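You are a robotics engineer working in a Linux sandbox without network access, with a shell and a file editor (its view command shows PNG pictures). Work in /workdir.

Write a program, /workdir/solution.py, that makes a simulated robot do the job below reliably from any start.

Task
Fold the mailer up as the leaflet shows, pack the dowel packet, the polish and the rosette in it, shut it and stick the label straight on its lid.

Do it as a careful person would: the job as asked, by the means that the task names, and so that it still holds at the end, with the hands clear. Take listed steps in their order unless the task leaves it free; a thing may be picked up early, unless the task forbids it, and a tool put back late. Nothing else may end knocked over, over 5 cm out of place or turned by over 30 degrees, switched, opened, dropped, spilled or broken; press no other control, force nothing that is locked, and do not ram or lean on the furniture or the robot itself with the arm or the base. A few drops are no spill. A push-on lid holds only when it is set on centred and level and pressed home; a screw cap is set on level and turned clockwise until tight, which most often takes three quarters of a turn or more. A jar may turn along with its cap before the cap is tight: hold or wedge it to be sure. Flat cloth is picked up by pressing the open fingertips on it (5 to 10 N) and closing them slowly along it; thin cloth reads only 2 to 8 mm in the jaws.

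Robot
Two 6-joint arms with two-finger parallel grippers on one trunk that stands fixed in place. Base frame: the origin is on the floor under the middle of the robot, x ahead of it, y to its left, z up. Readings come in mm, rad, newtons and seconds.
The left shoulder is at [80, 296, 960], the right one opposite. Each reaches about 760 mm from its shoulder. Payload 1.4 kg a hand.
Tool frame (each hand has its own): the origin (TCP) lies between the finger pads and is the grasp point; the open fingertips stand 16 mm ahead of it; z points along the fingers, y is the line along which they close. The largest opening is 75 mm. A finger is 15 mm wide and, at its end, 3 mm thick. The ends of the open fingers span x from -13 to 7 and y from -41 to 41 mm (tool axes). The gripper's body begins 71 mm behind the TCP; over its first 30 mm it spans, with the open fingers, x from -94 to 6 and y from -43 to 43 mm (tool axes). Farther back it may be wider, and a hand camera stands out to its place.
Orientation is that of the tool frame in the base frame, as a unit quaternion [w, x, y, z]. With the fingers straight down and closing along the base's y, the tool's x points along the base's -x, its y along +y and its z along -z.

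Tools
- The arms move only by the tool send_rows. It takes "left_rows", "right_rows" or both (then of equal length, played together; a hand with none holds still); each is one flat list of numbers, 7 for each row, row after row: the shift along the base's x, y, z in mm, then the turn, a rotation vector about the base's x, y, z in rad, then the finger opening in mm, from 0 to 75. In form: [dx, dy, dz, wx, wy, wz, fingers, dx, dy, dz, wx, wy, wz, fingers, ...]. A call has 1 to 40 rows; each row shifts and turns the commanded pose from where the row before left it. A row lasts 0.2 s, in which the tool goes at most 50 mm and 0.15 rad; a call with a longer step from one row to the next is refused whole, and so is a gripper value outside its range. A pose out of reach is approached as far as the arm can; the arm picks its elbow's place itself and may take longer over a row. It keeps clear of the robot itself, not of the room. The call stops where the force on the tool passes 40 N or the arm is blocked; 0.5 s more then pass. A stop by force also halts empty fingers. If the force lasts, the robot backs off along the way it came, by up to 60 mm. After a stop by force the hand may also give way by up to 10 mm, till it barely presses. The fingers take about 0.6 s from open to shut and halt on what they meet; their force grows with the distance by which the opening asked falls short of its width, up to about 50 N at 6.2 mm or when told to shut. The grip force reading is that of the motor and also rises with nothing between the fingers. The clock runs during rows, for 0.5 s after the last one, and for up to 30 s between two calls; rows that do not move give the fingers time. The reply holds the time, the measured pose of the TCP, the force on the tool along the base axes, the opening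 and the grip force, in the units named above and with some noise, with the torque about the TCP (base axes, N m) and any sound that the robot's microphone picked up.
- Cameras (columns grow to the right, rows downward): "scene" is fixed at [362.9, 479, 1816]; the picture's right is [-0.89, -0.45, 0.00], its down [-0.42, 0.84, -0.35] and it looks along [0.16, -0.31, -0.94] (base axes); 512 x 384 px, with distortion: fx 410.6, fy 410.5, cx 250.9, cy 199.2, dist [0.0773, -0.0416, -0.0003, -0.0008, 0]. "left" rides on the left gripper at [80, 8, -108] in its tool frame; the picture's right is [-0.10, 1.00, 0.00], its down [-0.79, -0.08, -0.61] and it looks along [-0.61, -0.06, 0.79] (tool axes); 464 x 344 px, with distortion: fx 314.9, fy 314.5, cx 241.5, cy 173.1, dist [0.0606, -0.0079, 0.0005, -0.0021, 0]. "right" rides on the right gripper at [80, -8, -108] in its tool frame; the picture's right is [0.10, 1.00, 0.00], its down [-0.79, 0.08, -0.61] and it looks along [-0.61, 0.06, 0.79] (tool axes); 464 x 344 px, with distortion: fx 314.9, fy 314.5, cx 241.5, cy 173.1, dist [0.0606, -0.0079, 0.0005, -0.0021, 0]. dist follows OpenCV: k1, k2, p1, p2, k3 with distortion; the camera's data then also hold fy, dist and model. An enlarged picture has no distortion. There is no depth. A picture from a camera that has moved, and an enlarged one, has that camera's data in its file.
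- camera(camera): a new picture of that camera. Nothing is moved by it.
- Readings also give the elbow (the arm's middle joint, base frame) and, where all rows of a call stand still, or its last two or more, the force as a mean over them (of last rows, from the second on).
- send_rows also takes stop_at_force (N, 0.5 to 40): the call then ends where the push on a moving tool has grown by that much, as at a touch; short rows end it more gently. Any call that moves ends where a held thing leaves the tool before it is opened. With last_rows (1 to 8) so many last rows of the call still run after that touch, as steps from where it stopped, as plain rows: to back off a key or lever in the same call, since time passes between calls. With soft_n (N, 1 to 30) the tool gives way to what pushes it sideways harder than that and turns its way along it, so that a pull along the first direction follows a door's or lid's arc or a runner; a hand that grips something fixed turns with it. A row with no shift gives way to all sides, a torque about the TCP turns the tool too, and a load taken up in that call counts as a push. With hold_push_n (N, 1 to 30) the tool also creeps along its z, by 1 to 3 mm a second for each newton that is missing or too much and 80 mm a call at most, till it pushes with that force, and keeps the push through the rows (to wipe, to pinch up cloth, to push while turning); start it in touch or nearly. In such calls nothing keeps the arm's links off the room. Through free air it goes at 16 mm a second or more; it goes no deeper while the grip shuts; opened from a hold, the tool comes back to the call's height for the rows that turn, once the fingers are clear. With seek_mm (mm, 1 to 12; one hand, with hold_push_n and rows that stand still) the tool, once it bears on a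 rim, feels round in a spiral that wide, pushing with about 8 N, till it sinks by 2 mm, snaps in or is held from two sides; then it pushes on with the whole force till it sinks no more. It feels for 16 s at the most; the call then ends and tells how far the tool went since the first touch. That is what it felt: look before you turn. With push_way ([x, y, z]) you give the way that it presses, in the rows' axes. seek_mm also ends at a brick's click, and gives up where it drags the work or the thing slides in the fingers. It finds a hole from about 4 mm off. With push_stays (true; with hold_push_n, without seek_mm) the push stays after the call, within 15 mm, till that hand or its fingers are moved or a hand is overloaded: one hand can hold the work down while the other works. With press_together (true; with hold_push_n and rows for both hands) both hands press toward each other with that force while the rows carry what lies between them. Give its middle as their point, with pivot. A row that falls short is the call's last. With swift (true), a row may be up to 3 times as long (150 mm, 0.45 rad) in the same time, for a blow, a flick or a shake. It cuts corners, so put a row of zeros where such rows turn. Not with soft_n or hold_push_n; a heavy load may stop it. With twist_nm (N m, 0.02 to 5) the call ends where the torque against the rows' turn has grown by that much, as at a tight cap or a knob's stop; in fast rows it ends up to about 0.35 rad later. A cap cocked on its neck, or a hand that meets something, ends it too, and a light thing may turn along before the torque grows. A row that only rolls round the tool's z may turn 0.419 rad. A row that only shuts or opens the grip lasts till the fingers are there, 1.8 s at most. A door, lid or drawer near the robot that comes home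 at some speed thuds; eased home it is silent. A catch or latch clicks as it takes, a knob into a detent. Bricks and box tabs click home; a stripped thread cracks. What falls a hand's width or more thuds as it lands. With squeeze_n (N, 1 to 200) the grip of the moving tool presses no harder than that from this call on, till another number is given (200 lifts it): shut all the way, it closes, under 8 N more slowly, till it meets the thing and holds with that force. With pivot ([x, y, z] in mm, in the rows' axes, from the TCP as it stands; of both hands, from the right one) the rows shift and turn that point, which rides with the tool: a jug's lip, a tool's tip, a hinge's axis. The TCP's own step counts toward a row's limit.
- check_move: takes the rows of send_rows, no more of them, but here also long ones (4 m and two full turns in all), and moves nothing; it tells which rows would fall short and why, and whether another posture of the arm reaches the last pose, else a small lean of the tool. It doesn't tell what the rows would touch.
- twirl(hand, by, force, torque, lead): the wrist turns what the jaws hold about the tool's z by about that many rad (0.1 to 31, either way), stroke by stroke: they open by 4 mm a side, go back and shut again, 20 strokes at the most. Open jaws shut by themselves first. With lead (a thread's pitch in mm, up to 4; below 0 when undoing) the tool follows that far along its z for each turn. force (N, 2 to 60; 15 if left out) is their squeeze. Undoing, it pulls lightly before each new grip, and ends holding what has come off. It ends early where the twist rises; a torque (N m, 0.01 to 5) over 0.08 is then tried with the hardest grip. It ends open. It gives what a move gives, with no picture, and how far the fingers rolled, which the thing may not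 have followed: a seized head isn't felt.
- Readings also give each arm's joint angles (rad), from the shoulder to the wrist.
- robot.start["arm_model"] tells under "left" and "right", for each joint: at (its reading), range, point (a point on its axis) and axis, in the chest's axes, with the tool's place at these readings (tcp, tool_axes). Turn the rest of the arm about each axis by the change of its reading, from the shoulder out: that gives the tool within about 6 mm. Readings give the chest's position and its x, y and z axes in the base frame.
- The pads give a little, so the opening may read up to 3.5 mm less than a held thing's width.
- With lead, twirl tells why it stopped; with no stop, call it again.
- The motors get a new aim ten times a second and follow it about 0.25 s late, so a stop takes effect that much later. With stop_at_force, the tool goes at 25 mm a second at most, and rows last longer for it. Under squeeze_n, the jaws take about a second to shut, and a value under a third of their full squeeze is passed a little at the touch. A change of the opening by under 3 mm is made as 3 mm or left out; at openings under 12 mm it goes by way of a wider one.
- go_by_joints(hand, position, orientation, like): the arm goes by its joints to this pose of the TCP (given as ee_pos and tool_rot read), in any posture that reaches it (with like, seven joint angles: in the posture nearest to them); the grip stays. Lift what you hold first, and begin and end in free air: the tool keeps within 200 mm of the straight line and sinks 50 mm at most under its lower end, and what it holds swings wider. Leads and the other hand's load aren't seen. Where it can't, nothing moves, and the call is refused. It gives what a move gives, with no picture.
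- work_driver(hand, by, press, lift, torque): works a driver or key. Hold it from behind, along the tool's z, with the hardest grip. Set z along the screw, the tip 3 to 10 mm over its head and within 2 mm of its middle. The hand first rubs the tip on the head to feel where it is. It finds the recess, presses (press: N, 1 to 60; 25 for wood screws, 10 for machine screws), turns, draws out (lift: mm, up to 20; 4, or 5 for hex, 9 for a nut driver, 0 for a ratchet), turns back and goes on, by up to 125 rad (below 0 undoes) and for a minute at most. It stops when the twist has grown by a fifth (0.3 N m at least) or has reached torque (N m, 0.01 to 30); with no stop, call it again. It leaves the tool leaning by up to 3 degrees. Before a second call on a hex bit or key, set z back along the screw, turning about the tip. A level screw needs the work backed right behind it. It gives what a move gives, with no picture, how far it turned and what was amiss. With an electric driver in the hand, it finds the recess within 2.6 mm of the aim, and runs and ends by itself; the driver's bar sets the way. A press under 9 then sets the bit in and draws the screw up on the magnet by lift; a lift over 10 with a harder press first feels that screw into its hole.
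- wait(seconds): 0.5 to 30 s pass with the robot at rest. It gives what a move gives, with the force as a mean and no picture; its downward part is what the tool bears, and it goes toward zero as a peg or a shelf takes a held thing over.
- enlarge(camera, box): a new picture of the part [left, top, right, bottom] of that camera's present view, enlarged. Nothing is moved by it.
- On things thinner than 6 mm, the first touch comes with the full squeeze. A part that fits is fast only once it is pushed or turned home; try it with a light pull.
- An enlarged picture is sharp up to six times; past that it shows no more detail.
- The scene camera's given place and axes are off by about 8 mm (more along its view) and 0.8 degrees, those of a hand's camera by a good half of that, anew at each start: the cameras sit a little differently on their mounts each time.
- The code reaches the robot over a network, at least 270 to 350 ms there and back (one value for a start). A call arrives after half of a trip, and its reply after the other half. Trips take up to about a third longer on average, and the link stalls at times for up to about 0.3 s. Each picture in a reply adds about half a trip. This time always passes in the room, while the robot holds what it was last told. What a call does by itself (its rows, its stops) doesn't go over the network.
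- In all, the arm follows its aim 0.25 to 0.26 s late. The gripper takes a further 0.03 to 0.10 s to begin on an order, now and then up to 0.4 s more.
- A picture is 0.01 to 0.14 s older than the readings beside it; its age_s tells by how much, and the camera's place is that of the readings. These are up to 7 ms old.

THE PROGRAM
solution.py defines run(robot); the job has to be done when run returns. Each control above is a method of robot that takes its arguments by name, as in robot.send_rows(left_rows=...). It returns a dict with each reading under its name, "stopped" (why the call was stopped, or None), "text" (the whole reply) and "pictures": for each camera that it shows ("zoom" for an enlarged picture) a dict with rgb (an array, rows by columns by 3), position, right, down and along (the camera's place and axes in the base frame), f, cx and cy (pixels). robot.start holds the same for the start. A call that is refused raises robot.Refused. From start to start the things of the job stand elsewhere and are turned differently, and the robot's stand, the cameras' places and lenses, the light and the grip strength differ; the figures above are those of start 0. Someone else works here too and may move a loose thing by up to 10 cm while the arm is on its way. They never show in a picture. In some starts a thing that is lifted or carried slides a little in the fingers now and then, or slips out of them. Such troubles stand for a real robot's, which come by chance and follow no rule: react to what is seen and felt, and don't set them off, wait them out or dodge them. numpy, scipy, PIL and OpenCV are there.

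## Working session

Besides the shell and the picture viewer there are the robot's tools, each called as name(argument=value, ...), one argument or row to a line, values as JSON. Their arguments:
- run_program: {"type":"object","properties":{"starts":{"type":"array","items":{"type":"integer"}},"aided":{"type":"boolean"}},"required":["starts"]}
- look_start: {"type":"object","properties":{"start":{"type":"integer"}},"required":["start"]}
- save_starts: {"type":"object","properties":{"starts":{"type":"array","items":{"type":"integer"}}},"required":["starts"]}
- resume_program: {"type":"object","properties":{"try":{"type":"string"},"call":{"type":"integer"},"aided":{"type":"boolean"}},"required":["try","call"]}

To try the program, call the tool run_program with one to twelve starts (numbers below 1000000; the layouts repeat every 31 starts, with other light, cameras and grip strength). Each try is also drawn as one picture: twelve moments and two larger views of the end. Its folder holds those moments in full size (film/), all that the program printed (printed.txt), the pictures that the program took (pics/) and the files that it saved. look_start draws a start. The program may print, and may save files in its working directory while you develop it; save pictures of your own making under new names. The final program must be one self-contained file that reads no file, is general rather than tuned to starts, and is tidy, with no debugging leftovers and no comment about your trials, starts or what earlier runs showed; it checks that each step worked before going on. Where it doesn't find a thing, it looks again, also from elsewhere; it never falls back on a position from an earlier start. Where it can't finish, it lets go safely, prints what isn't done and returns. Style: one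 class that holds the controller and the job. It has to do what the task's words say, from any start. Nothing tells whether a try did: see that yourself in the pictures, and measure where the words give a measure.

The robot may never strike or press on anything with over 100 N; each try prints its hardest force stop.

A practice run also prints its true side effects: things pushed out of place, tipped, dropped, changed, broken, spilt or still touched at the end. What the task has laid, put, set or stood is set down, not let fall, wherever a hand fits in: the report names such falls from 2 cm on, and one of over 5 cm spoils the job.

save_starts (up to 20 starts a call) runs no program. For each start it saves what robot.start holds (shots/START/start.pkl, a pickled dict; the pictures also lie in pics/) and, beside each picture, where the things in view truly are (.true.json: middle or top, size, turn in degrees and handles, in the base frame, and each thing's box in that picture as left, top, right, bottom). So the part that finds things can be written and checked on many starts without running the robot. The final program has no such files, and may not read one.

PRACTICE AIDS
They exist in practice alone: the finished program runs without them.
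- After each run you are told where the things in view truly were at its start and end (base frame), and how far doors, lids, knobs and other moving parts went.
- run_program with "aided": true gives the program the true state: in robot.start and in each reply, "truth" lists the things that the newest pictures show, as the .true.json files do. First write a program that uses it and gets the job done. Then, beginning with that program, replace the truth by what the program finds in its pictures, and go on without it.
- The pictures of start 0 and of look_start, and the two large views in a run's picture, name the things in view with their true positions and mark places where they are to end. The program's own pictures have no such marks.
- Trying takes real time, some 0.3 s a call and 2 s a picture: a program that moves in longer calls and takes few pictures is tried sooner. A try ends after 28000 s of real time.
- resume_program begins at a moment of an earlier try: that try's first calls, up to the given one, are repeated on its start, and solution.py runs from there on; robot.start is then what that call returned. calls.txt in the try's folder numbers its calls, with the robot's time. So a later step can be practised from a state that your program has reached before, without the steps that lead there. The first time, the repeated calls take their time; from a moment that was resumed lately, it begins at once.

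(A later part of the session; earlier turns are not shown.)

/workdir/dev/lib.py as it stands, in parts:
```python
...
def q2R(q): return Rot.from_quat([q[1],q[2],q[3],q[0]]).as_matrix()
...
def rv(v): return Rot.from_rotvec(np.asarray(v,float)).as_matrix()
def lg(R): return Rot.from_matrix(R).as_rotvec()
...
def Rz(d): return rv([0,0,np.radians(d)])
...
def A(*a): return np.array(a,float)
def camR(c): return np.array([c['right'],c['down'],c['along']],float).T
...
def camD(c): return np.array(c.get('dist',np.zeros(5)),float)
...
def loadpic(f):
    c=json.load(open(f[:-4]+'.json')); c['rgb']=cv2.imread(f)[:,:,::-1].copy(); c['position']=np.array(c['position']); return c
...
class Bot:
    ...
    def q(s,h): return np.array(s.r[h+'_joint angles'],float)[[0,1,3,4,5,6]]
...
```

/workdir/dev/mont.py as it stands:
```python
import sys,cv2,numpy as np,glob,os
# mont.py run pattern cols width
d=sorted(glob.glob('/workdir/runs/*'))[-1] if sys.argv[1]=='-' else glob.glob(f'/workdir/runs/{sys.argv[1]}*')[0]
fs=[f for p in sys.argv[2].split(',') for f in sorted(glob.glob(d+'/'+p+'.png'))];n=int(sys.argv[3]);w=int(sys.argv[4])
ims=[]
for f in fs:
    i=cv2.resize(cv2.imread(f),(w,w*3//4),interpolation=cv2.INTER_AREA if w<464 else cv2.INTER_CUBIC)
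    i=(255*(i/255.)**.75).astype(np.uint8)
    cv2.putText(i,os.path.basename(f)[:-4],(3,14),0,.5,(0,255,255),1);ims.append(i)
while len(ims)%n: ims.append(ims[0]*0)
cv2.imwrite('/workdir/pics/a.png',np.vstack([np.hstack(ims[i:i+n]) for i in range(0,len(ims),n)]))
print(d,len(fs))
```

run_program(
  starts=[20,21],
  aided=true,
)

```text
start 20: the program ran to its end; ended at 251 s after 107 calls; force stops 0; side effects: none; picture: runs/007_start20/film.png
truly, at the start (base frame, mm): mailer middle [453.0, 93.0, 741.0], turned -108.0 degrees; dowel packet middle [427.0, -198.0, 750.0], turned 113.0 degrees; mailer inside top [456.0, 92.0, 743.0], turned -108.0 degrees; polish middle [323.0, -365.0, 749.0], turned -75.0 degrees; rosette middle [418.0, -281.0, 749.0], turned 3.0 degrees; label middle [587.0, -159.0, 815.0], turned -59.0 degrees; mailer right front ear middle [346.0, 10.0, 741.0], turned to -0.0 degrees (shut 90.0, open 0.0); mailer front wall middle [378.0, 117.0, 741.0], turned to 0.0 degrees (shut 90.0, open 0.0); mailer right outer wall middle [416.0, -21.0, 741.0], turned to -0.0 degrees (shut 90.0, open 0.0); mailer right wall top middle [407.0, -49.0, 741.0], turned to -0.0 degrees (shut 90.0, open 0.0); mailer right inner wall middle [398.0, -77.0, 741.0], turned to 0.0 degrees (shut 90.0, open 0.0); mailer left front ear middle [413.0, 224.0, 741.0], turned to -0.0 degrees (shut 90.0, open 0.0); mailer right back ear middle [492.0, -37.0, 741.0], turned to 0.0 degrees (shut 90.0, open 0.0); mailer back wall middle [527.0, 70.0, 741.0], turned to -0.0 degrees (shut 90.0, open 0.0); mailer left outer wall middle [489.0, 208.0, 741.0], turned to -0.0 degrees (shut 90.0, open 0.0); label feeder middle [624.0, -137.0, 777.0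], turned -59.0 degrees
truly, at the end (base frame, mm): mailer middle [453.0, 93.0, 741.0], turned -108.0 degrees; dowel packet middle [427.0, -198.0, 750.0], turned 113.0 degrees; mailer inside top [456.0, 92.0, 743.0], turned -108.0 degrees; rosette middle [418.0, -281.0, 749.0], turned 3.0 degrees; label middle [587.0, -159.0, 815.0], turned -59.0 degrees; mailer right inner wall middle [398.0, -77.0, 741.0], turned to 0.0 degrees (shut 90.0, open 0.0); mailer right wall top middle [407.0, -49.0, 741.0], turned to -0.0 degrees (shut 90.0, open 0.0); mailer right outer wall middle [416.0, -21.0, 741.0], turned to -0.0 degrees (shut 90.0, open 0.0); mailer right back ear middle [492.0, -37.0, 741.0], turned to 0.0 degrees (shut 90.0, open 0.0); mailer right front ear middle [346.0, 10.0, 741.0], turned to -0.0 degrees (shut 90.0, open 0.0); mailer right lid wing middle [570.0, -50.0, 741.0], turned to 0.0 degrees (shut 90.0, open 0.0); mailer back wall middle [527.0, 70.0, 741.0], turned to -0.0 degrees (shut 90.0, open 0.0); mailer front wall middle [378.0, 117.0, 741.0], turned to 0.0 degrees (shut 90.0, open 0.0); label feeder middle [624.0, -137.0, 777.0], turned -59.0 degrees; mailer lid middle [600.0, 47.0, 741.0], turned to -0.0 degrees (shut 90.0, open 0.0); hinge packet middle [455.0, 485.0, 749.0], turned -98.0 degrees
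truly, parts that move: mailer right front ear turns from 90 (shut) to 0 (open) degrees: -0 at the start, -0 to -0 on the way, -0 at the end; mailer front wall turns from 90 (shut) to 0 (open) degrees: 0 at the start, 0 to 0 on the way, 0 at the end; mailer right outer wall turns from 90 (shut) to 0 (open) degrees: -0 at the start, -0 to -0 on the way, -0 at the end; mailer right wall top turns from 90 (shut) to 0 (open) degrees: -0 at the start, -0 to -0 on the way, -0 at the end; mailer right inner wall turns from 90 (shut) to 0 (open) degrees: 0 at the start, 0 to 0 on the way, 0 at the end; mailer left front ear turns from 90 (shut) to 0 (open) degrees: -0 at the start, -0 to -0 on the way, -0 at the end; mailer right back ear turns from 90 (shut) to 0 (open) degrees: 0 at the start, 0 to 0 on the way, 0 at the end; mailer back wall turns from 90 (shut) to 0 (open) degrees: -0 at the start, -0 to -0 on the way, -0 at the end

start 21: the program ran to its end; ended at 277 s after 107 calls; force stops 0; side effects: none; picture: runs/007_start21/film.png
truly, at the start (base frame, mm): mailer middle [497.0, 197.0, 741.0], turned -72.0 degrees; dowel packet middle [525.0, -164.0, 750.0], turned 3.0 degrees; mailer inside top [500.0, 198.0, 743.0], turned -72.0 degrees; polish middle [439.0, -222.0, 749.0], turned 148.0 degrees; rosette middle [471.0, -72.0, 749.0], turned 51.0 degrees; label middle [624.0, -73.0, 815.0], turned -81.0 degrees; mailer front wall middle [423.0, 173.0, 741.0], turned to 0.0 degrees (shut 90.0, open 0.0); mailer left front ear middle [389.0, 280.0, 741.0], turned to -0.0 degrees (shut 90.0, open 0.0); mailer right front ear middle [459.0, 66.0, 741.0], turned to -0.0 degrees (shut 90.0, open 0.0); mailer left outer wall middle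 [459.0, 311.0, 741.0], turned to -0.0 degrees (shut 90.0, open 0.0); mailer left wall top middle [450.0, 339.0, 741.0], turned to -0.0 degrees (shut 90.0, open 0.0); mailer right outer wall middle [534.0, 83.0, 741.0], turned to -0.0 degrees (shut 90.0, open 0.0); mailer left inner wall middle [441.0, 367.0, 741.0], turned to -0.0 degrees (shut 90.0, open 0.0); mailer right wall top middle [543.0, 54.0, 741.0], turned to -0.0 degrees (shut 90.0, open 0.0); mailer back wall middle [571.0, 221.0, 741.0], turned to -0.0 degrees (shut 90.0, open 0.0); mailer right inner wall middle [552.0, 27.0, 741.0], turned to 0.0 degrees (shut 90.0, open 0.0)
truly, at the end (base frame, mm): mailer middle [497.0, 197.0, 741.0], turned -72.0 degrees; dowel packet middle [525.0, -164.0, 750.0], turned 3.0 degrees; mailer inside top [500.0, 198.0, 743.0], turned -72.0 degrees; polish middle [439.0, -222.0, 749.0], turned 148.0 degrees; rosette middle [471.0, -72.0, 749.0], turned 51.0 degrees; label middle [624.0, -73.0, 815.0], turned -81.0 degrees; mailer right front ear middle [459.0, 66.0, 741.0], turned to -0.0 degrees (shut 90.0, open 0.0); mailer right outer wall middle [534.0, 83.0, 741.0], turned to -0.0 degrees (shut 90.0, open 0.0); mailer right wall top middle [543.0, 54.0, 741.0], turned to -0.0 degrees (shut 90.0, open 0.0); mailer right inner wall middle [552.0, 27.0, 741.0], turned to 0.0 degrees (shut 90.0, open 0.0); mailer front wall middle [423.0, 173.0, 741.0], turned to 0.0 degrees (shut 90.0, open 0.0); mailer right back ear middle [604.0, 114.0, 741.0], turned to 0.0 degrees (shut 90.0, open 0.0); mailer back wall middle [571.0, 221.0, 741.0], turned to -0.0 degrees (shut 90.0, open 0.0); label feeder middle [667.0, -66.0, 777.0], turned -81.0 degrees; mailer left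 front ear middle [389.0, 280.0, 741.0], turned to -0.0 degrees (shut 90.0, open 0.0); mailer right lid wing middle [675.0, 149.0, 741.0], turned to 0.0 degrees (shut 90.0, open 0.0)
truly, parts that move: mailer front wall turns from 90 (shut) to 0 (open) degrees: 0 at the start, 0 to 0 on the way, 0 at the end; mailer left front ear turns from 90 (shut) to 0 (open) degrees: -0 at the start, -0 to -0 on the way, -0 at the end; mailer right front ear turns from 90 (shut) to 0 (open) degrees: -0 at the start, -0 to -0 on the way, -0 at the end; mailer left outer wall turns from 90 (shut) to 0 (open) degrees: -0 at the start, -0 to -0 on the way, -0 at the end; mailer left wall top turns from 90 (shut) to 0 (open) degrees: -0 at the start, -0 to -0 on the way, -0 at the end; mailer right outer wall turns from 90 (shut) to 0 (open) degrees: -0 at the start, -0 to -0 on the way, -0 at the end; mailer left inner wall turns from 90 (shut) to 0 (open) degrees: -0 at the start, -0 to -0 on the way, -0 at the end; mailer right wall top turns from 90 (shut) to 0 (open) degrees: -0 at the start, -0 to -0 on the way, -0 at the end
```

```bash
cd /workdir; head -20 $(ls -d runs/*|tail -1)/log.txt; python3 dev/mont.py - 'l0[0-7],r0[0-3]' 4 400
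```

```text
[3]  l p [551.1, 278.1, 857.2] err [-5.8, -0.2, 7.9] rerr [0.7, 0.6, 0.6] F [-3.0, 0.7, -0.4] g 0.0
[5]  l p [469.0, 157.9, 899.6] err [-0.4, 1.5, -7.5] rerr [0.2, 1.6, -0.7] F [1.8, -0.4, -0.1] g 75.0
[7]  l p [384.7, 234.9, 883.2] err [-2.6, 1.8, -0.5] rerr [-1.6, -0.8, 1.5] F [-1.3, 1.0, 0.4] g 75.0
[9]  l p [496.4, 333.2, 864.5] err [-4.8, 1.3, 8.7] rerr [1.0, 0.6, -0.8] F [-2.6, 0.5, -0.2] g 75.0
[11]  l p [408.4, 312.9, 839.4] err [-3.0, 0.1, -7.3] rerr [0.5, 1.7, -1.0] F [1.5, 0.3, -0.2] g 0.0
[13]  l p [532.2, 143.6, 829.6] err [-1.2, 1.5, 5.3] rerr [-1.3, -0.5, 0.9] F [-3.0, 1.3, -1.2] g 75.0
[15]  l p [547.7, 267.1, 824.3] err [-4.1, 0.3, 6.1] rerr [0.5, 0.2, -0.8] F [-2.0, -0.8, -0.4] g 75.0
[17]  l p [483.2, 311.9, 821.8] err [2.0, -0.4, -9.7] rerr [-0.9, 0.3, 1.3] F [2.1, -0.3, 0.2] g 75.0
[19]  l p [442.4, 314.3, 819.9] err [-1.6, -1.0, -6.1] rerr [1.0, 1.8, -1.0] F [2.5, 0.7, -0.3] g 0.0
[21]  l p [485.4, 150.5, 898.6] err [-0.5, 5.7, 4.9] rerr [0.5, -1.3, -0.3] F [-4.4, 1.7, -0.5] g 74.8
[23]  l p [473.9, 271.5, 867.7] err [3.9, -4.6, -6.6] rerr [-0.6, -0.0, 0.9] F [2.8, -1.0, -0.6] g 74.8
[25]  l p [565.0, 229.3, 869.0] err [-1.6, 0.8, -14.1] rerr [-0.5, 2.0, 0.5] F [2.1, -1.6, -0.2] g 74.8
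[27]  l p [442.6, 322.8, 822.5] err [-3.0, 1.2, -7.0] rerr [0.6, 1.5, 0.6] F [1.7, -0.9, 0.3] g 0.0
[29]  l p [460.9, 241.0, 893.9] err [-1.7, 0.2, 1.3] rerr [1.1, -1.1, -0.8] F [-1.9, 0.2, -0.2] g 74.5
[31]  l p [541.8, 236.6, 861.9] err [2.5, -1.8, 12.2] rerr [-1.6, -0.8, 0.6] F [1.3, 0.3, 0.7] g 74.5
[33]  l p [545.4, 326.2, 854.7] err [-1.3, 0.1, 6.3] rerr [0.5, -1.2, -0.6] F [-3.1, 0.9, -0.2] g 74.5
[35]  l p [433.3, 169.9, 865.0] err [-1.0, -0.7, -7.5] rerr [0.2, 1.9, -0.6] F [1.1, -1.0, -0.1] g 0.0
[37]  l p [476.4, 334.7, 913.3] err [-2.8, 1.3, 3.1] rerr [0.5, -0.6, 0.8] F [-2.2, 0.5, -0.8] g 75.0
[39]  l p [464.6, 203.7, 883.3] err [-5.3, 5.4, 3.6] rerr [0.7, 0.2, -0.3] F [-1.7, 0.4, -0.9] g 75.0
[41]  l p [541.6, 272.8, 827.0] err [-1.5, -5.2, 7.1] rerr [-0.3, -0.9, -0.9] F [-4.1, -0.3, -0.6] g 75.0
/workdir/runs/007_start21 12
```

View /workdir/pics/a.png

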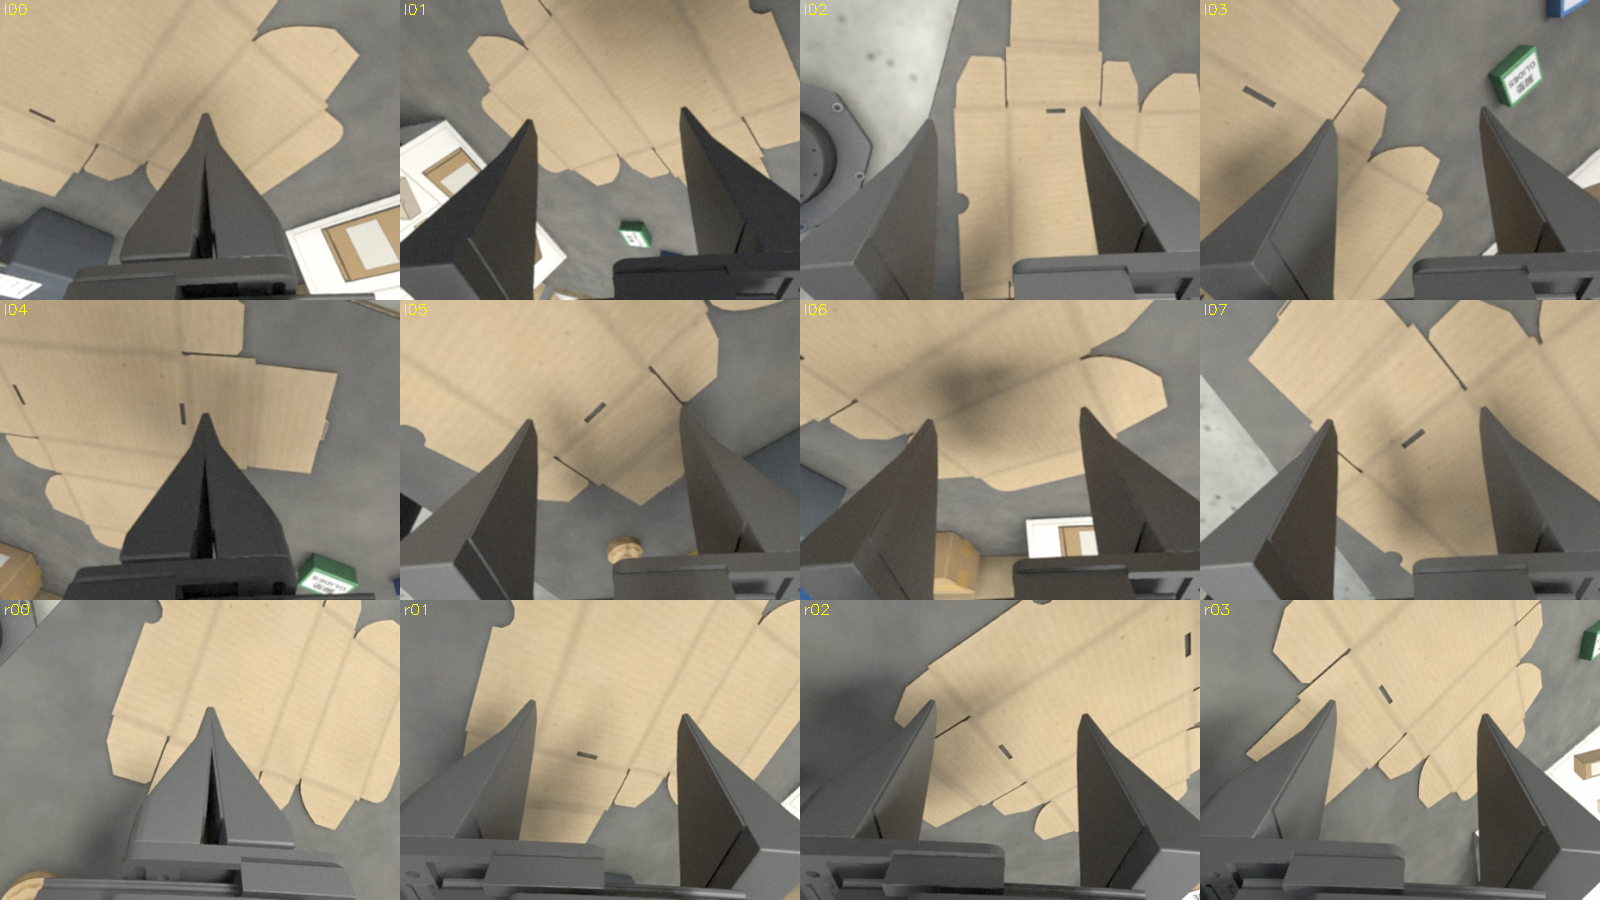

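```bash
cd /workdir; cat > dev/vis.py <<'E'
from lib import *
from scipy.ndimage import map_coordinates
HALF=[(0,-93),(5.2,-94.4),(9.1,-98.2),(10.5,-103.8),(89.5,-103.8),(89.5,-101.8),(111,-100.3),(135.3,-85.8),(135.3,-58.3),(131.5,-54.3),(89.5,-54.3),(89.5,-51.6),(93,-51.6),(100,-52.8),(146,-52.8),(146,-48.8),(202,-45.7),(202,-9),(205,-8),(205,8),(202,9),(202,45.7),(146,48.8),(146,52.8),(100,52.8),(93,51.6),(89.5,51.6),(89.5,54.3),(131.5,54.3),(135.3,58.3),(135.3,86),(111,100.8),(89.5,102.5),(89.5,104.6),(82,104.6),(82,107),(88.5,108.3),(96.5,112),(104.5,118.5),(112,127.5),(125.5,149.5),(125.5,182.5),(82.5,197.5),(82.5,204),(77,204),(77,229.5),(75.6,237),(70.7,245.3),(63,250.2),(55,251.7),(0,251.7)]
SLOT=[(83.6,-10.7),(83.6,10.7),(88,10.7),(88,-10.7),(83.6,-10.7)]
def samples(step=4):
    P=[];N=[];I=[]
    for j,poly in enumerate((HALF,SLOT)):
        poly=np.array(poly,float)
        for i,(a,b) in enumerate(zip(poly[:-1],poly[1:])):
            L=np.linalg.norm(b-a)
            if L<5: continue
            n=max(1,int((L-3)/step));t=(b-a)/L
            for u in (np.arange(n)+.5)/n*(L-3)+1.5:
                for s in(1,-1):P.append([s*(a+t*u)[0],(a+t*u)[1],3]);N.append([s*t[1],-t[0],0]);I.append(j*100+i)
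    return np.array(P),np.array(N),np.array(I)
def pj(d,c):
    x=d[...,0]/d[...,2];y=d[...,1]/d[...,2];k=camD(c);r2=np.minimum(x*x+y*y,2);m=1+k[0]*r2+k[1]*r2*r2
    return np.stack([c['f']*(x*m+2*k[2]*x*y+k[3]*(r2+2*x*x))+c['cx'],c.get('fy',c['f'])*(y*m+k[2]*(r2+2*y*y)+2*k[3]*x*y)+c['cy']],-1)
def cardness(rgb):
    f=rgb.astype('f4');return cv2.GaussianBlur(f[...,0]-f[...,2]+.25*f[...,0],(0,0),.7)
def hand_mask(c,g):
    read=c['read'];h=c['hand'];R=q2R(read[h+'_tool_rot']);p=np.array(read[h+'_ee_pos'])
    m=np.zeros(c['rgb'].shape[:2],'u1')
    for s in(1,-1):
        prof=[(6,-8,0,3,17),(6,-28,0,7,-11),(6,-53,0,19,-41),(6,-92,0,27,-58),(6,-92,0,27,-65)]
        for a,b in zip(prof[:-1],prof[1:]):
            V=np.array([(x,s*(g/2+y),q[4]) for q in(a,b) for x in q[:2] for y in q[2:4]])
            uv=pj((V@R.T+p-c['position'])@camR(c),c);cv2.fillConvexPoly(m,cv2.convexHull(uv.astype('i4')),1)
    m[285:]=1
    return cv2.dilate(m,cv2.getStructuringElement(cv2.MORPH_ELLIPSE,(31,31)))
def fit(c,Rc,pc,mask,ranges=(30,20,12,8,5,3,2,2),prior=(20,.08)):
    """Rc,pc: camera pose in the blank's frame"""
    P,N,I=samples();F=cardness(c['rgb']);H,W=F.shape;R0,p0=Rc,pc
    for rg in ranges:
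        d=(P-pc)@Rc;uv=pj(d,c);t=pj((P+np.cross(N,[0,0,.5])-pc)@Rc,c)-uv;n=np.c_[t[:,1],-t[:,0]];n/=np.linalg.norm(n,axis=1)[:,None]
        n*=np.sign(((pj((P+.5*N-pc)@Rc,c)-uv)*n).sum(1))[:,None]
        ok=(d[:,2]>30)&(uv[:,0]>3)&(uv[:,0]<W-4)&(uv[:,1]>3)&(uv[:,1]<H-4)
        ok[ok]=mask[uv[ok,1].astype(int),uv[ok,0].astype(int)]==0
        k=np.where(ok)[0];s=np.arange(-rg-1,rg+1.01,.5);Q=uv[k,None]+s[:,None]*n[k,None]
        v=map_coordinates(F,[Q[...,1],Q[...,0]],order=1,mode='nearest');mk=map_coordinates(mask,[Q[...,1],Q[...,0]],order=0,mode='nearest')
        g=(v[:,:-4]-v[:,4:])*(1-mk[:,2:-2]);s=s[2:-2];j=np.argmax(g*np.exp(-.5*(s/rg)**2),1).clip(1,len(s)-2);r=np.arange(len(k))
        a,b,cc=g[r,j-1],g[r,j],g[r,j+1];off=s[j]+.5*np.clip(.5*(a-cc)/np.minimum(a-2*b+cc,-1e-3),-1,1);good=b>12
        k=k[good];off=off[good];tgt=uv[k]+off[:,None]*n[k]
        for it in range(5):
            d=(P[k]-pc)@Rc;u0=pj(d,c);e=((tgt-u0)*n[k]).sum(1)
            J=np.stack([((pj(d+dd,c)-u0)*n[k]).sum(1)/h for dd,h in [(-.01*np.eye(3)[i],.01) for i in range(3)]+[(-1e-4*np.cross(np.eye(3)[i],d),1e-4) for i in range(3)]],1)
            w=1/(1+(e/max(.4,rg/5))**2)/max(.5,rg/3)**2/4;Pm=np.diag([1/prior[0]**2]*3+[1/prior[1]**2]*3)
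            Hs=J.T@(J*w[:,None]);x=np.linalg.solve(Hs+Pm,J.T@(w*e)-Pm@np.r_[Rc.T@(pc-p0),lg(R0.T@Rc)])
            pc=pc+Rc@x[:3];Rc=Rc@rv(x[3:])
    return Rc,pc,dict(n=int((abs(e)<1).sum()),tot=int(ok.sum()),rms=float(np.median(abs(e))),H=Hs,I=I[k],e=e,scale=d[:,2]/c['f'],P=P[k])
def draw(c,Rc,pc):
    im=cv2.resize(c['rgb'],None,fx=2,fy=2);d=(samples()[0]-pc)@Rc
    for u in pj(d[d[:,2]>30],c): cv2.circle(im,(int(u[0]*2+.5),int(u[1]*2+.5)),1,(255,0,0),-1)
    return im
E
cat > dev/cal1.py <<'E'
from vis import *
import glob,sys
def truepose(T):
    loc={'mailer':(0,0),'mailer back wall':(0,78.2),'mailer front wall':(0,-77.8),'mailer lid':(0,154.4)}
    for s,n in((1,'right'),(-1,'left')):
        for k,v in{'back ear':(112,76.7),'front ear':(112.2,-76.6),'inner wall':(178.8,0),'outer wall':(120,0),'wall top':(149.8,0),'lid wing':(101,155.4)}.items():loc[f'mailer {n} {k}']=(s*v[0],v[1])
    a=np.array([complex(*loc[t['name']]) for t in T if t['name'] in loc]);b=np.array([complex(*t['centre'][:2]) for t in T if t['name'] in loc])
    z=((b-b.mean())*np.conj(a-a.mean())).sum();z/=abs(z);o=b.mean()-z*a.mean();return A(o.real,o.imag,740),Rz(np.degrees(np.angle(z)))
if __name__=='__main__':
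  res={}
  for d in sys.argv[1:]:
    st=pickle.load(open(d+'/start.pkl','rb'));c0,M=truepose(st['truth']);out=[];ims=[]
    c=loadpic(d+'/ball.png');Rc,pc,inf=fit(c,M.T@camR(c),M.T@(c['position']-c0),np.zeros(c['rgb'].shape[:2],'u1'),prior=(8,.014));print('scene',inf['n'],inf['tot'],inf['rms'],c0+M@pc-c['position'],np.degrees(lg(M@Rc@camR(c).T)))
    for f in sorted(glob.glob(d+'/[lr][0-9][0-9].png')):
        c=loadpic(f);h=c['hand']='left' if f[-7]=='l' else 'right';m=hand_mask(c,c['read'][h+'_gripper_width'])
        Rc,pc,inf=fit(c,M.T@camR(c),M.T@(c['position']-c0),m)
        R=q2R(c['read'][h+'_tool_rot']);p=np.array(c['read'][h+'_ee_pos']);Rt=M@Rc@camR(c).T@R;pt=c0+M@pc+M@Rc@camR(c).T@(p-c['position'])
        print(f[-7:-4],inf['n'],inf['tot'],round(inf['rms'],2),np.round(pt-p,1),np.round(np.degrees(lg(Rt@R.T)),1))
        out.append(dict(h=h,read=c['read'],Rc=M@Rc,pc=c0+M@pc,Rc0=camR(c),pc0=c['position'],inf=inf,f=f))
        if inf['n']>.6*inf['tot']:
            for i,e,s in zip(inf['I'],inf['e'],inf['scale']):res.setdefault(i,[]).append(e*s)
    pickle.dump(out,open(d+'/fits.pkl','wb'))
  print({int(k):round(float(np.median(v)),1) for k,v in sorted(res.items())})
E
cd dev; time python3 cal1.py ../runs/007_start20 ../runs/007_start21 > /tmp/o.txt; head -42 /tmp/o.txt; grep scene /tmp/o.txt; tail -30 /tmp/o.txt
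```

```text
scene 276 402 0.3081319909402679 [-10.15597141  -2.27218728 -12.8952942 ] [ 0.15437359 -0.50359637  0.88843371]
l00 193 196 0.19 [-2.  -9.3 -2. ] [-0.3  0.4 -4.9]
l01 109 114 0.17 [ 0.5 -3.8  4.6] [ 0.3 -2.4 -5.4]
l02 109 110 0.14 [-3.2 -3.8  3.8] [ 2.3 -2.8 -5.1]
l03 108 109 0.29 [ 0.8 -6.7  2.7] [-0.6 -1.  -5.3]
l04 164 176 0.31 [-0.8 -6.3  4.4] [ 0.4 -1.4 -5.7]
l05 99 108 0.29 [-0.3 -4.3  5.1] [-0.5 -2.8 -5.3]
l06 89 91 0.3 [-0.5 -9.4  3.8] [ 0.  -1.1 -5.6]
l07 88 94 0.18 [-1.5  0.3  0. ] [ 0.2 -3.8 -5.1]
l08 68 69 0.07 [-4.7 -4.2  4.1] [ 2.4 -1.3 -4.5]
l09 113 120 0.25 [-3.6 -8.2  6. ] [ 1.8 -1.6 -5.2]
l10 124 124 0.17 [-1.  -9.8  4. ] [-0.9 -1.2 -5.7]
l11 148 151 0.14 [-3.3 -1.3  0.4] [ 2.  -4.9 -4.9]
l12 92 97 0.11 [-2.9 -5.3  3.1] [ 1.3 -0.7 -4.9]
l13 126 132 0.15 [-1.8 -5.5  2.2] [ 1.3 -1.8 -5.1]
l14 181 183 0.16 [-2.2 -3.1  1.4] [ 0.9 -2.8 -5.8]
l15 82 83 0.1 [-7.2 -2.6  5.5] [ 2.5 -3.  -5.1]
l16 142 150 0.19 [-2.2 -4.4  4.7] [ 1.3 -2.5 -5. ]
l17 75 79 0.12 [-2.8 -3.8  3.4] [ 2.5 -1.4 -4.5]
l18 136 140 0.19 [-2.2 -1.5  0.7] [ 0.2 -2.9 -6. ]
l19 187 189 0.31 [-0.7 -2.5  1.4] [ 0.  -0.9 -5.6]
l20 250 255 0.27 [-1.  -5.4  4.1] [ 1.1 -3.  -5.5]
l21 218 221 0.2 [-2.1 -4.2  1.1] [ 1.6 -1.  -5.2]
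l22 110 112 0.15 [-7.2 -5.4  5.7] [ 2.8 -1.4 -4.9]
l23 168 175 0.21 [ 0.5 -3.9 -0.4] [ 0.  -2.  -5.5]
l24 104 106 0.09 [-2.6 -4.1  3. ] [ 0.4 -1.5 -5.9]
l25 136 143 0.16 [-7.1 -0.1  1.9] [-0.4 -4.4 -5.7]
l26 132 137 0.17 [-2.8 -2.8  1.6] [-0.  -4.2 -5.4]
l27 107 113 0.16 [ 1.  -3.8  1.8] [-0.2 -2.3 -5.5]
l28 159 162 0.16 [-4.6 -2.1  1.6] [ 0.8 -3.  -5.7]
l29 115 121 0.11 [-4.  -1.8  3.6] [ 0.4 -2.8 -5.8]
l30 227 232 0.19 [-0.2 -4.6  1.5] [ 0.1 -3.  -5.5]
l31 140 148 0.26 [1.4 0.2 1.2] [ 0.1 -2.7 -5.7]
l32 143 143 0.17 [-0.8 -8.4  3.4] [-1.  -1.6 -5.8]
l33 106 115 0.19 [-0.4 -2.8 -0. ] [-0.4 -4.2 -5.6]
l34 166 171 0.14 [-3.   0.1  2.6] [ 1.8 -2.9 -5.1]
l35 119 119 0.2 [-2.7 -0.   2.3] [ 0.1 -3.5 -5.8]
r00 97 98 0.16 [  2.  -12.2  -7.2] [-4.   2.   2.9]
r01 133 134 0.21 [ 3.9 -6.9 -1. ] [-3.   2.5  2.9]
r02 153 162 0.33 [  4.  -11.8  -7.2] [-4.7  2.6  3. ]
r03 135 144 0.2 [  0.2 -19.4 -12.4] [-5.5  3.2  3.2]
r04 235 249 0.27 [  0.2 -15.   -6.8] [-5.   3.1  3.5]
scene 276 402 0.3081319909402679 [-10.15597141  -2.27218728 -12.8952942 ] [ 0.15437359 -0.50359637  0.88843371]
scene 318 361 0.3972573764316444 [  1.8911755   -9.26990107 -28.36995259] [ 0.33167365 -0.89502035  0.11442964]
l23 86 87 0.12 [ 4.2 -2.  -1.5] [-1.5 -0.1 -0.6]
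l24 156 158 0.17 [ 2.6 -5.  -3. ] [-1.6 -0.4  0.1]
l25 104 106 0.13 [ 3.4 -4.2 -5.2] [-1.4 -0.2 -0.6]
l26 101 104 0.27 [ 5.7  4.6 -3.9] [-1.5 -0.4  0.2]
l27 189 206 0.41 [  3.7 -10.1  -3.6] [-1.7 -0.9 -0.1]
l28 113 114 0.15 [-1.   7.  -2.1] [-1.3 -0.5 -0.6]
l29 139 143 0.31 [ 3.9  5.2 -2.8] [-1.7 -0.8  0.3]
l30 148 160 0.21 [ 6.4 -3.  -1.5] [-1.3 -1.6  0.5]
l31 81 82 0.09 [-3.9  7.4 -3.6] [-1.6  0.  -0.7]
l32 178 183 0.17 [ 3.2  0.7 -1.1] [-1.3 -1.2  0. ]
l33 119 122 0.19 [ 7.5  0.3 -5.4] [-1.6 -1.6  0.8]
l34 74 75 0.16 [ 3.7 -5.3 -4.3] [-2.1 -0.3  0.4]
l35 121 126 0.27 [-4.4  3.  -0.2] [-1.9 -0.8 -0.3]
r00 132 132 0.15 [  8.   -5.8 -14.3] [-2.9 -1.8  1. ]
r01 108 110 0.15 [  9.7 -13.4 -10.8] [-3.1 -1.4  1.7]
r02 127 130 0.18 [ 12.6  -9.1 -10.4] [-3.3 -1.2  1.7]
r03 206 210 0.25 [  9.   -1.  -12.9] [-2.9 -1.3  1.1]
r04 207 218 0.28 [-1.6  3.7 -6.5] [-4.1 -0.7  1.2]
r05 149 154 0.22 [ 12.3  -7.1 -14. ] [-3.4 -2.   0.7]
r06 109 119 0.12 [  9.   -9.5 -12.8] [-3.4 -1.4  1.8]
r07 211 219 0.24 [ 13.4  -8.5 -12. ] [-3.3 -1.9  1.1]
r08 131 133 0.16 [ 6.4  1.9 -4.5] [-4.9 -1.4  0.9]
r09 120 125 0.2 [ 1.8  5.3 -4.8] [-5.1 -1.1  1. ]
r10 166 178 0.22 [-0.9  3.8 -6.8] [-4.5 -1.   1.7]
r11 86 87 0.17 [ 0.1  3.6 -5.1] [-4.4  0.2  1.8]
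r12 226 231 0.21 [10.9 -8.3 -9.1] [-3.6 -1.7  1.8]
r13 109 110 0.27 [ 3.5  5.8 -3.1] [-3.7 -0.1  2. ]
r14 160 164 0.2 [ 3.5  4.7 -6.4] [-4.7 -0.5  0.8]
r15 187 202 0.18 [ 1.7  2.7 -4.2] [-4.6 -1.2  1.2]
{0: -0.1, 1: -0.0, 2: -0.1, 3: -0.0, 5: -0.0, 6: 0.1, 7: 0.2, 8: 0.0, 9: -0.4, 12: -0.1, 13: -0.3, 15: 0.0, 16: -0.1, 18: -0.7, 20: 0.0, 21: 0.0, 23: -0.4, 24: -0.3, 27: -0.6, 28: 0.2, 29: 0.7, 30: 0.2, 31: -0.2, 33: -0.5, 35: -0.1, 36: 0.1, 37: 0.0, 38: -0.1, 39: 0.2, 40: -0.2, 41: -0.1, 42: -0.1, 43: 0.2, 44: 0.1, 45: 0.1, 46: 0.1, 47: 0.0, 48: -0.1, 49: -0.0, 100: -0.1, 102: 0.1}
real	0m3.345s
user	0m3.408s
sys	0m0.048s
```

```bash
cd /workdir/dev; cat > cal2.py <<'E'
from vis import *
from scipy.optimize import least_squares
import sys
np.set_printoptions(precision=2,suppress=True,linewidth=170)
def loadall(f):
    o=[];f=open(f,'rb')
    try:
        while 1:o.append(pickle.load(f))
    except EOFError:return o
K=[0,1,3,4,5,6]
if __name__=='__main__':
  for d in sys.argv[1:]:
    st=pickle.load(open(d+'/start.pkl','rb'));F=pickle.load(open(d+'/fits.pkl','rb'));D=loadall(d+'/data.pkl')
    for h in('left','right'):
        kin=Kin(st['arm_model'][h]);fs=[f for f in F if f['h']==h]
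        E=[]
        for f in fs:
            q=np.array(f['read'][h+'_joint angles'])[K];p,R,J,P=kin.fk(q,True);f['q']=q;f['J']=J;f['P']=P;f['p']=np.array(f['read'][h+'_ee_pos']);f['R']=q2R(f['read'][h+'_tool_rot'])
            E.append(np.r_[f['p']-p,np.degrees(lg(f['R']@R.T))])
            # gravity torque: hand 0.9 kg, forearm 1.5, upper 1.4
            X=J[3:].T;com=[(p+R@A(-40,0,-120),.9,6),((P[3]+P[4])/2,.5,4),((P[2]+P[3])/2,1.0,3),((P[1]+P[2])/2,1.4,2)]
            f['tau']=np.array([sum(np.cross(c-P[i],[0,0,-9.81*m])@X[i] for c,m,n in com if i<n) for i in range(6)])/1000
        print(d,h,'fk err',np.abs(E).max(0))
        def res(x,mode):
            out=[]
            for f in fs:
                dq=x[:6]+(x[12:18]*f['tau'] if mode>0 else 0)+(x[18:24]*np.tanh(f['tau']/.05) if mode>1 else 0)
                p0,R0=kin.fk(f['q']);p1,R1=kin.fk(f['q']+dq);Q=R1@R0.T;p=f['p']+p1-p0;R=Q@f['R']
                pc=p+Q@(f['pc0']-f['p'])+R@x[6:9];Rc=Q@f['Rc0']@rv(x[9:12])
                e=np.r_[f['Rc'].T@(pc-f['pc']),lg(f['Rc'].T@Rc)]
                C=np.linalg.inv(f['inf']['H']+np.diag([.01]*3+[100]*3))+np.diag([.5**2]*3+[.002**2]*3)
                out.append(np.linalg.cholesky(np.linalg.inv(C)).T@e)
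                tip=f['Rc0'].T@(f['p']+16*f['R'][:,2]-f['pc0']);f['e']=np.r_[pc+Rc@tip-f['pc']-f['Rc']@tip,np.degrees(lg(Rc@f['Rc'].T))]
            return np.r_[np.ravel(out),x[:6]/.05,x[6:9]/4,x[9:12]/.008,x[12:18]/.03,x[18:24]/.02]
        for mode in range(3):
            s=least_squares(res,np.zeros(24),args=(mode,),loss='soft_l1',x_scale=np.r_[[.01]*6,[1]*3,[.01]*15]);res(s.x,mode);x=s.x
            print(mode,'cost',round(s.cost),'rms',np.std([f['e'] for f in fs],0),'off',np.degrees(x[:6]),'cam',x[6:9],np.degrees(x[9:12]))
            if mode:print('    comp deg/Nm',np.degrees(x[12:18]),'play',np.degrees(x[18:]))
        dq=[];
        for r in D:
            q=np.array(r['r'][h+'_joint angles'])[K];qc=kin.ik(*r['cmd'][h][:2],q)[0];qr=kin.ik(np.array(r['r'][h+'_ee_pos']),q2R(r['r'][h+'_tool_rot']),q)[0];dq.append(np.degrees(qr-qc))
        dq=np.array(dq);dq=dq[1:38] if h=='left' else dq[38:];print('track pct',np.percentile(dq,[10,50,90],axis=0).T.tolist().__repr__()[:0],np.percentile(dq,[10,50,90],axis=0))
E
python3 cal2.py ../runs/007_start20 ../runs/007_start21
```

```text
../runs/007_start20 left fk err [0.49 0.72 0.73 0.14 0.16 0.15]
0 cost 215 rms [1.87 2.07 1.2  0.31 0.34 0.25] off [ 0.68 -1.44  2.59 -2.92  0.43 -4.91] cam [-0.04 -2.94 -3.  ] [-0.2   0.29  0.46]
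1 cost 202 rms [1.68 2.08 1.04 0.36 0.39 0.24] off [ 0.71 -3.06  2.44 -2.65  0.46 -4.89] cam [-0.48 -2.97  0.68] [-0.03  0.28  0.46]
    comp deg/Nm [0.   0.1  0.05 0.71 2.09 3.57] play [0. 0. 0. 0. 0. 0.]
2 cost 196 rms [1.67 2.03 1.08 0.37 0.38 0.22] off [ 0.71 -2.65  2.11 -2.65  0.47 -4.9 ] cam [-0.43 -2.92  0.42] [-0.02  0.27  0.45]
    comp deg/Nm [-0.    0.1   0.05  0.72  0.09  0.06] play [-0.   -0.32  0.28 -0.01  0.3   0.69]
track pct  [[-0.31 -1.49 -1.54 -0.72 -1.06 -0.72]
 [ 0.26 -0.71 -0.07  0.67  0.8   0.33]
 [ 0.61  2.01  1.2   1.43  1.17  1.26]]
../runs/007_start20 right fk err [0.54 0.42 0.73 0.12 0.12 0.15]
0 cost 184 rms [3.49 2.84 2.51 0.42 0.52 0.26] off [-1.56  3.36 -4.67  6.32  0.11 -4.71] cam [ 3.1   3.17 -4.2 ] [ 0.41 -0.24 -0.52]
1 cost 129 rms [2.48 2.57 2.53 0.48 0.36 0.23] off [-1.53  6.39 -3.49  6.15  0.27 -4.88] cam [ 4.85  3.24 -6.42] [ 0.12 -0.08 -0.27]
    comp deg/Nm [ 0.   -0.19 -0.52  2.28 -2.82  0.38] play [0. 0. 0. 0. 0. 0.]
2 cost 122 rms [2.57 2.41 2.54 0.47 0.36 0.22] off [-1.51  5.95 -3.13  6.28  0.14 -4.83] cam [ 4.83  2.96 -6.17] [ 0.09 -0.08 -0.25]
    comp deg/Nm [ 0.   -0.2  -0.53  2.49 -6.21  0.04] play [-0.    0.44 -0.35 -0.1   0.76  0.2 ]
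track pct  [[-0.25 -1.36 -1.13 -0.8  -0.99 -1.  ]
 [ 0.08 -1.1   0.26 -0.34  0.59  0.73]
 [ 0.39  1.95  0.88  1.37  1.14  0.9 ]]
../runs/007_start21 left fk err [0.49 0.64 0.65 0.14 0.2  0.16]
0 cost 174 rms [1.58 2.01 1.15 0.26 0.29 0.18] off [-0.51 -0.81  1.21 -0.96 -1.78 -0.36] cam [-6.24  0.49  4.58] [-0.19  0.14  0.08]
1 cost 138 rms [1.   2.01 1.03 0.28 0.29 0.18] off [-0.5  -1.46  0.09 -0.93 -1.73 -0.32] cam [-6.35  0.37  7.48] [-0.11  0.08  0.06]
    comp deg/Nm [ 0.    0.02  0.25  1.1   0.56 -0.39] play [0. 0. 0. 0. 0. 0.]
2 cost 136 rms [0.98 2.   1.03 0.28 0.29 0.18] off [-0.51 -1.26  0.04 -0.97 -1.75 -0.33] cam [-6.38  0.34  7.48] [-0.1   0.09  0.07]
    comp deg/Nm [-0.    0.02  0.27  0.94  0.65 -0.01] play [ 0.   -0.19  0.01  0.09 -0.01 -0.13]
track pct  [[-0.41 -1.67 -0.84 -1.34 -0.93 -0.74]
 [ 0.03 -1.16 -0.03 -0.1   0.31  0.62]
 [ 0.48  1.76  1.73  1.04  0.82  0.97]]
../runs/007_start21 right fk err [0.44 0.49 0.66 0.19 0.1  0.14]
0 cost 78 rms [1.44 1.64 1.55 0.17 0.28 0.21] off [ 0.18  1.15 -2.47  3.15  2.75 -2.61] cam [-10.36   0.11   7.49] [-0.09  0.39  0.16]
1 cost 72 rms [1.3  1.46 1.49 0.16 0.34 0.21] off [ 0.19  1.37 -1.02  2.15  2.73 -2.6 ] cam [-10.12   0.07   7.55] [-0.    0.32  0.13]
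    comp deg/Nm [ 0.   -0.03 -0.26  1.66  0.7  -0.59] play [0. 0. 0. 0. 0. 0.]
2 cost 71 rms [1.29 1.43 1.46 0.17 0.34 0.21] off [ 0.2   1.15 -0.85  1.8   2.72 -2.57] cam [-10.04   0.05   7.65] [0.11 0.33 0.13]
    comp deg/Nm [-0.   -0.03 -0.26  1.77 -0.11 -0.02] play [ 0.    0.17 -0.13  0.25  0.25 -0.17]
track pct  [[-0.48 -1.92 -1.39 -1.32 -1.18 -0.86]
 [-0.18  0.31 -0.1   0.02 -0.76  0.82]
 [ 0.34  2.57  1.77  0.91  1.19  0.92]]
```

```bash
cd /workdir/dev; cat > cal3.py <<'E'
from cal2 import *
allE={}
for d in sys.argv[1:]:
    st=pickle.load(open(d+'/start.pkl','rb'));F=pickle.load(open(d+'/fits.pkl','rb'));D=loadall(d+'/data.pkl')
    for h in('left','right'):
        kin=Kin(st['arm_model'][h]);fs=[f for f in F if f['h']==h]
        for f in fs:
            q=np.array(f['read'][h+'_joint angles'])[K];p,R,J,P=kin.fk(q,True);f['q']=q;f['J']=J;f['P']=P;f['p']=np.array(f['read'][h+'_ee_pos']);f['R']=q2R(f['read'][h+'_tool_rot'])
            X=J[3:].T;com=[(p+R@A(-40,0,-120),.9,6),((P[3]+P[4])/2,.5,4),((P[2]+P[3])/2,1.0,3),((P[1]+P[2])/2,1.4,2)]
            f['tau']=np.array([sum(np.cross(c-P[i],[0,0,-9.81*m])@X[i] for c,m,n in com if i<n) for i in range(6)])/1000
            i=[i for i,r in enumerate(D) if r['r'][h+'_ee_pos']==f['read'][h+'_ee_pos']][0]
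            f['dir']=np.tanh((q-np.array(D[i-1]['r'][h+'_joint angles'])[K])/.02);f['lag']=q-kin.ik(*D[i]['cmd'][h][:2],q)[0]
            f['tq']=J.T@np.r_[f['read'][h+'_wrist_force'],1000*np.array(f['read'][h+'_moment'])]/1000
        def res(x,mode):
            out=[]
            for f in fs:
                dq=x[:6]+x[12:18]*f['tau']+x[18:24]*f['dir']
                p0,R0=kin.fk(f['q']);p1,R1=kin.fk(f['q']+dq);Q=R1@R0.T;p=f['p']+p1-p0;R=Q@f['R']
                pc=p+Q@(f['pc0']-f['p'])+R@x[6:9];Rc=Q@f['Rc0']@rv(x[9:12])
                if mode: B=rv(x[27:30]);pc=B@(pc-A(450,150,740))+A(450,150,740)+x[24:27];Rc=B@Rc
                e=np.r_[f['Rc'].T@(pc-f['pc']),lg(f['Rc'].T@Rc)]
                C=np.linalg.inv(f['inf']['H']+np.diag([.01]*3+[100]*3))+np.diag([.5**2]*3+[.002**2]*3)
                out.append(np.linalg.cholesky(np.linalg.inv(C)).T@e)
                tip=f['Rc0'].T@(f['p']+16*f['R'][:,2]-f['pc0']);f['e']=np.r_[pc+Rc@tip-f['pc']-f['Rc']@tip,np.degrees(lg(Rc@f['Rc'].T))]
            return np.r_[np.ravel(out),x[:6]/.05,x[6:9]/4,x[9:12]/.008,x[12:18]/.03,x[18:24]/.02,x[24:27]/5,x[27:]/.01]
        for mode in range(2):
            s=least_squares(res,np.zeros(30),args=(mode,),loss='soft_l1',x_scale=np.r_[[.01]*6,[1]*3,[.01]*15,[1]*3,[.01]*3]);res(s.x,mode);x=s.x
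            print(h,mode,'cost',round(s.cost),'rms',np.std([f['e'] for f in fs],0),'off',np.degrees(x[:6]),'cam',x[6:9],np.degrees(x[9:12]))
            print('    comp deg/Nm',np.degrees(x[12:18]),'dir',np.degrees(x[18:24]),x[24:27],np.degrees(x[27:]))
        for j in range(6):
            a=np.array([[f['dir'][j],f['tau'][j],1] for f in fs]);y=np.degrees([f['lag'][j] for f in fs]);c=np.linalg.lstsq(a,y,rcond=1e-3)[0];t=np.array([f['tq'][j] for f in fs])
            print('   lag',j,c,'res',round(np.std(a@c-y),2),'k Nm/rad',round(float(t@t/(t@np.radians(y))),1),round(np.corrcoef(t,y)[0,1],2),end=';') if h=='left' else 0
        print()
E
python3 cal3.py ../runs/007_start20 ../runs/007_start21
```

```text
left 0 cost 161 rms [1.56 1.61 1.01 0.41 0.36 0.17] off [ 0.71 -2.79  2.6  -2.98  0.46 -4.86] cam [-0.53 -2.81 -1.45] [-0.07  0.28  0.46]
    comp deg/Nm [0.   0.09 0.04 0.52 1.72 0.21] dir [-0.2  -0.06 -0.04  0.   -0.15 -0.12] [0. 0. 0.] [0. 0. 0.]
left 1 cost 62 rms [0.81 0.87 0.84 0.22 0.31 0.17] off [ 0.07 -1.01  0.24 -1.36  0.06 -5.63] cam [-0.87 -2.85 -4.15] [0.   0.31 0.6 ]
    comp deg/Nm [-0.    0.09  0.09  0.39  1.07  0.37] dir [-0.21 -0.07 -0.04 -0.09 -0.13 -0.09] [-0.66 -3.97  0.89] [-0.19 -1.45  0.33]
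   lag 0 [-0.34  0.    0.12] res 0.16 k Nm/rad 124.6 0.29;   lag 1 [-1.63  0.13 -1.03] res 0.32 k Nm/rad -26.9 -0.57;   lag 2 [-0.98 -0.31  1.17] res 0.48 k Nm/rad 48.9 0.81;   lag 3 [-0.69  0.27  0.43] res 0.37 k Nm/rad -80.7 -0.55;   lag 4 [-0.93  1.6   0.09] res 0.22 k Nm/rad 19.5 0.32;   lag 5 [-0.88 -0.37  0.25] res 0.19 k Nm/rad 18.2 0.31;
right 0 cost 104 rms [1.63 2.2  2.01 0.44 0.44 0.21] off [-1.55  4.92 -4.31  6.38  0.27 -4.86] cam [ 5.47  2.89 -6.52] [ 0.06 -0.11 -0.31]
    comp deg/Nm [ 0.   -0.03 -0.38  1.81 -2.35  0.37] dir [-0.19 -0.12  0.26  0.02  0.08 -0.06] [0. 0. 0.] [0. 0. 0.]
right 1 cost 40 rms [1.13 1.15 0.66 0.29 0.31 0.19] off [-0.74  1.17 -0.94  4.78 -0.77 -3.63] cam [ 6.21  2.25 -5.74] [ 0.02  0.02 -0.14]
    comp deg/Nm [ 0.    0.01  0.16  0.95 -0.16  0.63] dir [-0.22 -0.17 -0.03 -0.01 -0.09 -0.05] [21.94  2.68  1.78] [-0.51 -1.26  0.3 ]

left 0 cost 95 rms [0.92 1.11 0.98 0.3  0.27 0.18] off [-0.5  -1.18 -0.07 -1.08 -1.75 -0.33] cam [-6.    0.44  5.46] [-0.12  0.09  0.06]
    comp deg/Nm [-0.    0.02  0.29  0.75  1.01 -1.43] dir [-0.2  -0.1  -0.08 -0.06 -0.03 -0.09] [0. 0. 0.] [0. 0. 0.]
left 1 cost 63 rms [0.73 0.77 0.85 0.22 0.27 0.17] off [-0.69  0.27 -0.47 -0.29 -1.99 -0.45] cam [-6.06  0.43  3.24] [-0.1   0.12  0.09]
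    comp deg/Nm [ 0.    0.03  0.18  0.69  1.57 -0.98] dir [-0.2  -0.08 -0.05 -0.07 -0.08 -0.07] [ 4.31 -0.95  4.39] [ 0.15 -1.56 -0.01]
   lag 0 [-0.32  0.    0.02] res 0.2 k Nm/rad -452.0 -0.1;   lag 1 [-1.6   0.06 -0.5 ] res 0.3 k Nm/rad -22.9 -0.63;   lag 2 [-1.04 -0.04  0.51] res 0.43 k Nm/rad 40.5 0.92;   lag 3 [-0.88  0.18 -0.14] res 0.34 k Nm/rad -60.7 -0.59;   lag 4 [-0.69  1.38  0.01] res 0.22 k Nm/rad 30.1 0.29;   lag 5 [-0.75 -3.58  0.1 ] res 0.19 k Nm/rad 26.0 0.31;
right 0 cost 46 rms [0.88 0.83 1.34 0.15 0.31 0.15] off [ 0.16  0.71 -2.17  2.    2.7  -2.73] cam [-10.15  -0.13   9.08] [-0.12  0.26  0.14]
    comp deg/Nm [ 0.    0.02 -0.02  2.11 -0.68 -1.57] dir [-0.19 -0.04  0.06  0.   -0.2  -0.1 ] [0. 0. 0.] [0. 0. 0.]
right 1 cost 28 rms [0.54 0.83 0.84 0.12 0.24 0.11] off [-0.15  0.35 -1.6   2.26  2.06 -2.68] cam [-8.93 -0.42  3.19] [-0.19  0.22  0.13]
    comp deg/Nm [ 0.    0.05  0.11  0.9  -0.66 -1.33] dir [-0.19 -0.11  0.03 -0.02 -0.17 -0.1 ] [5.79 5.91 1.71] [ 0.01 -1.06  0.06]
```

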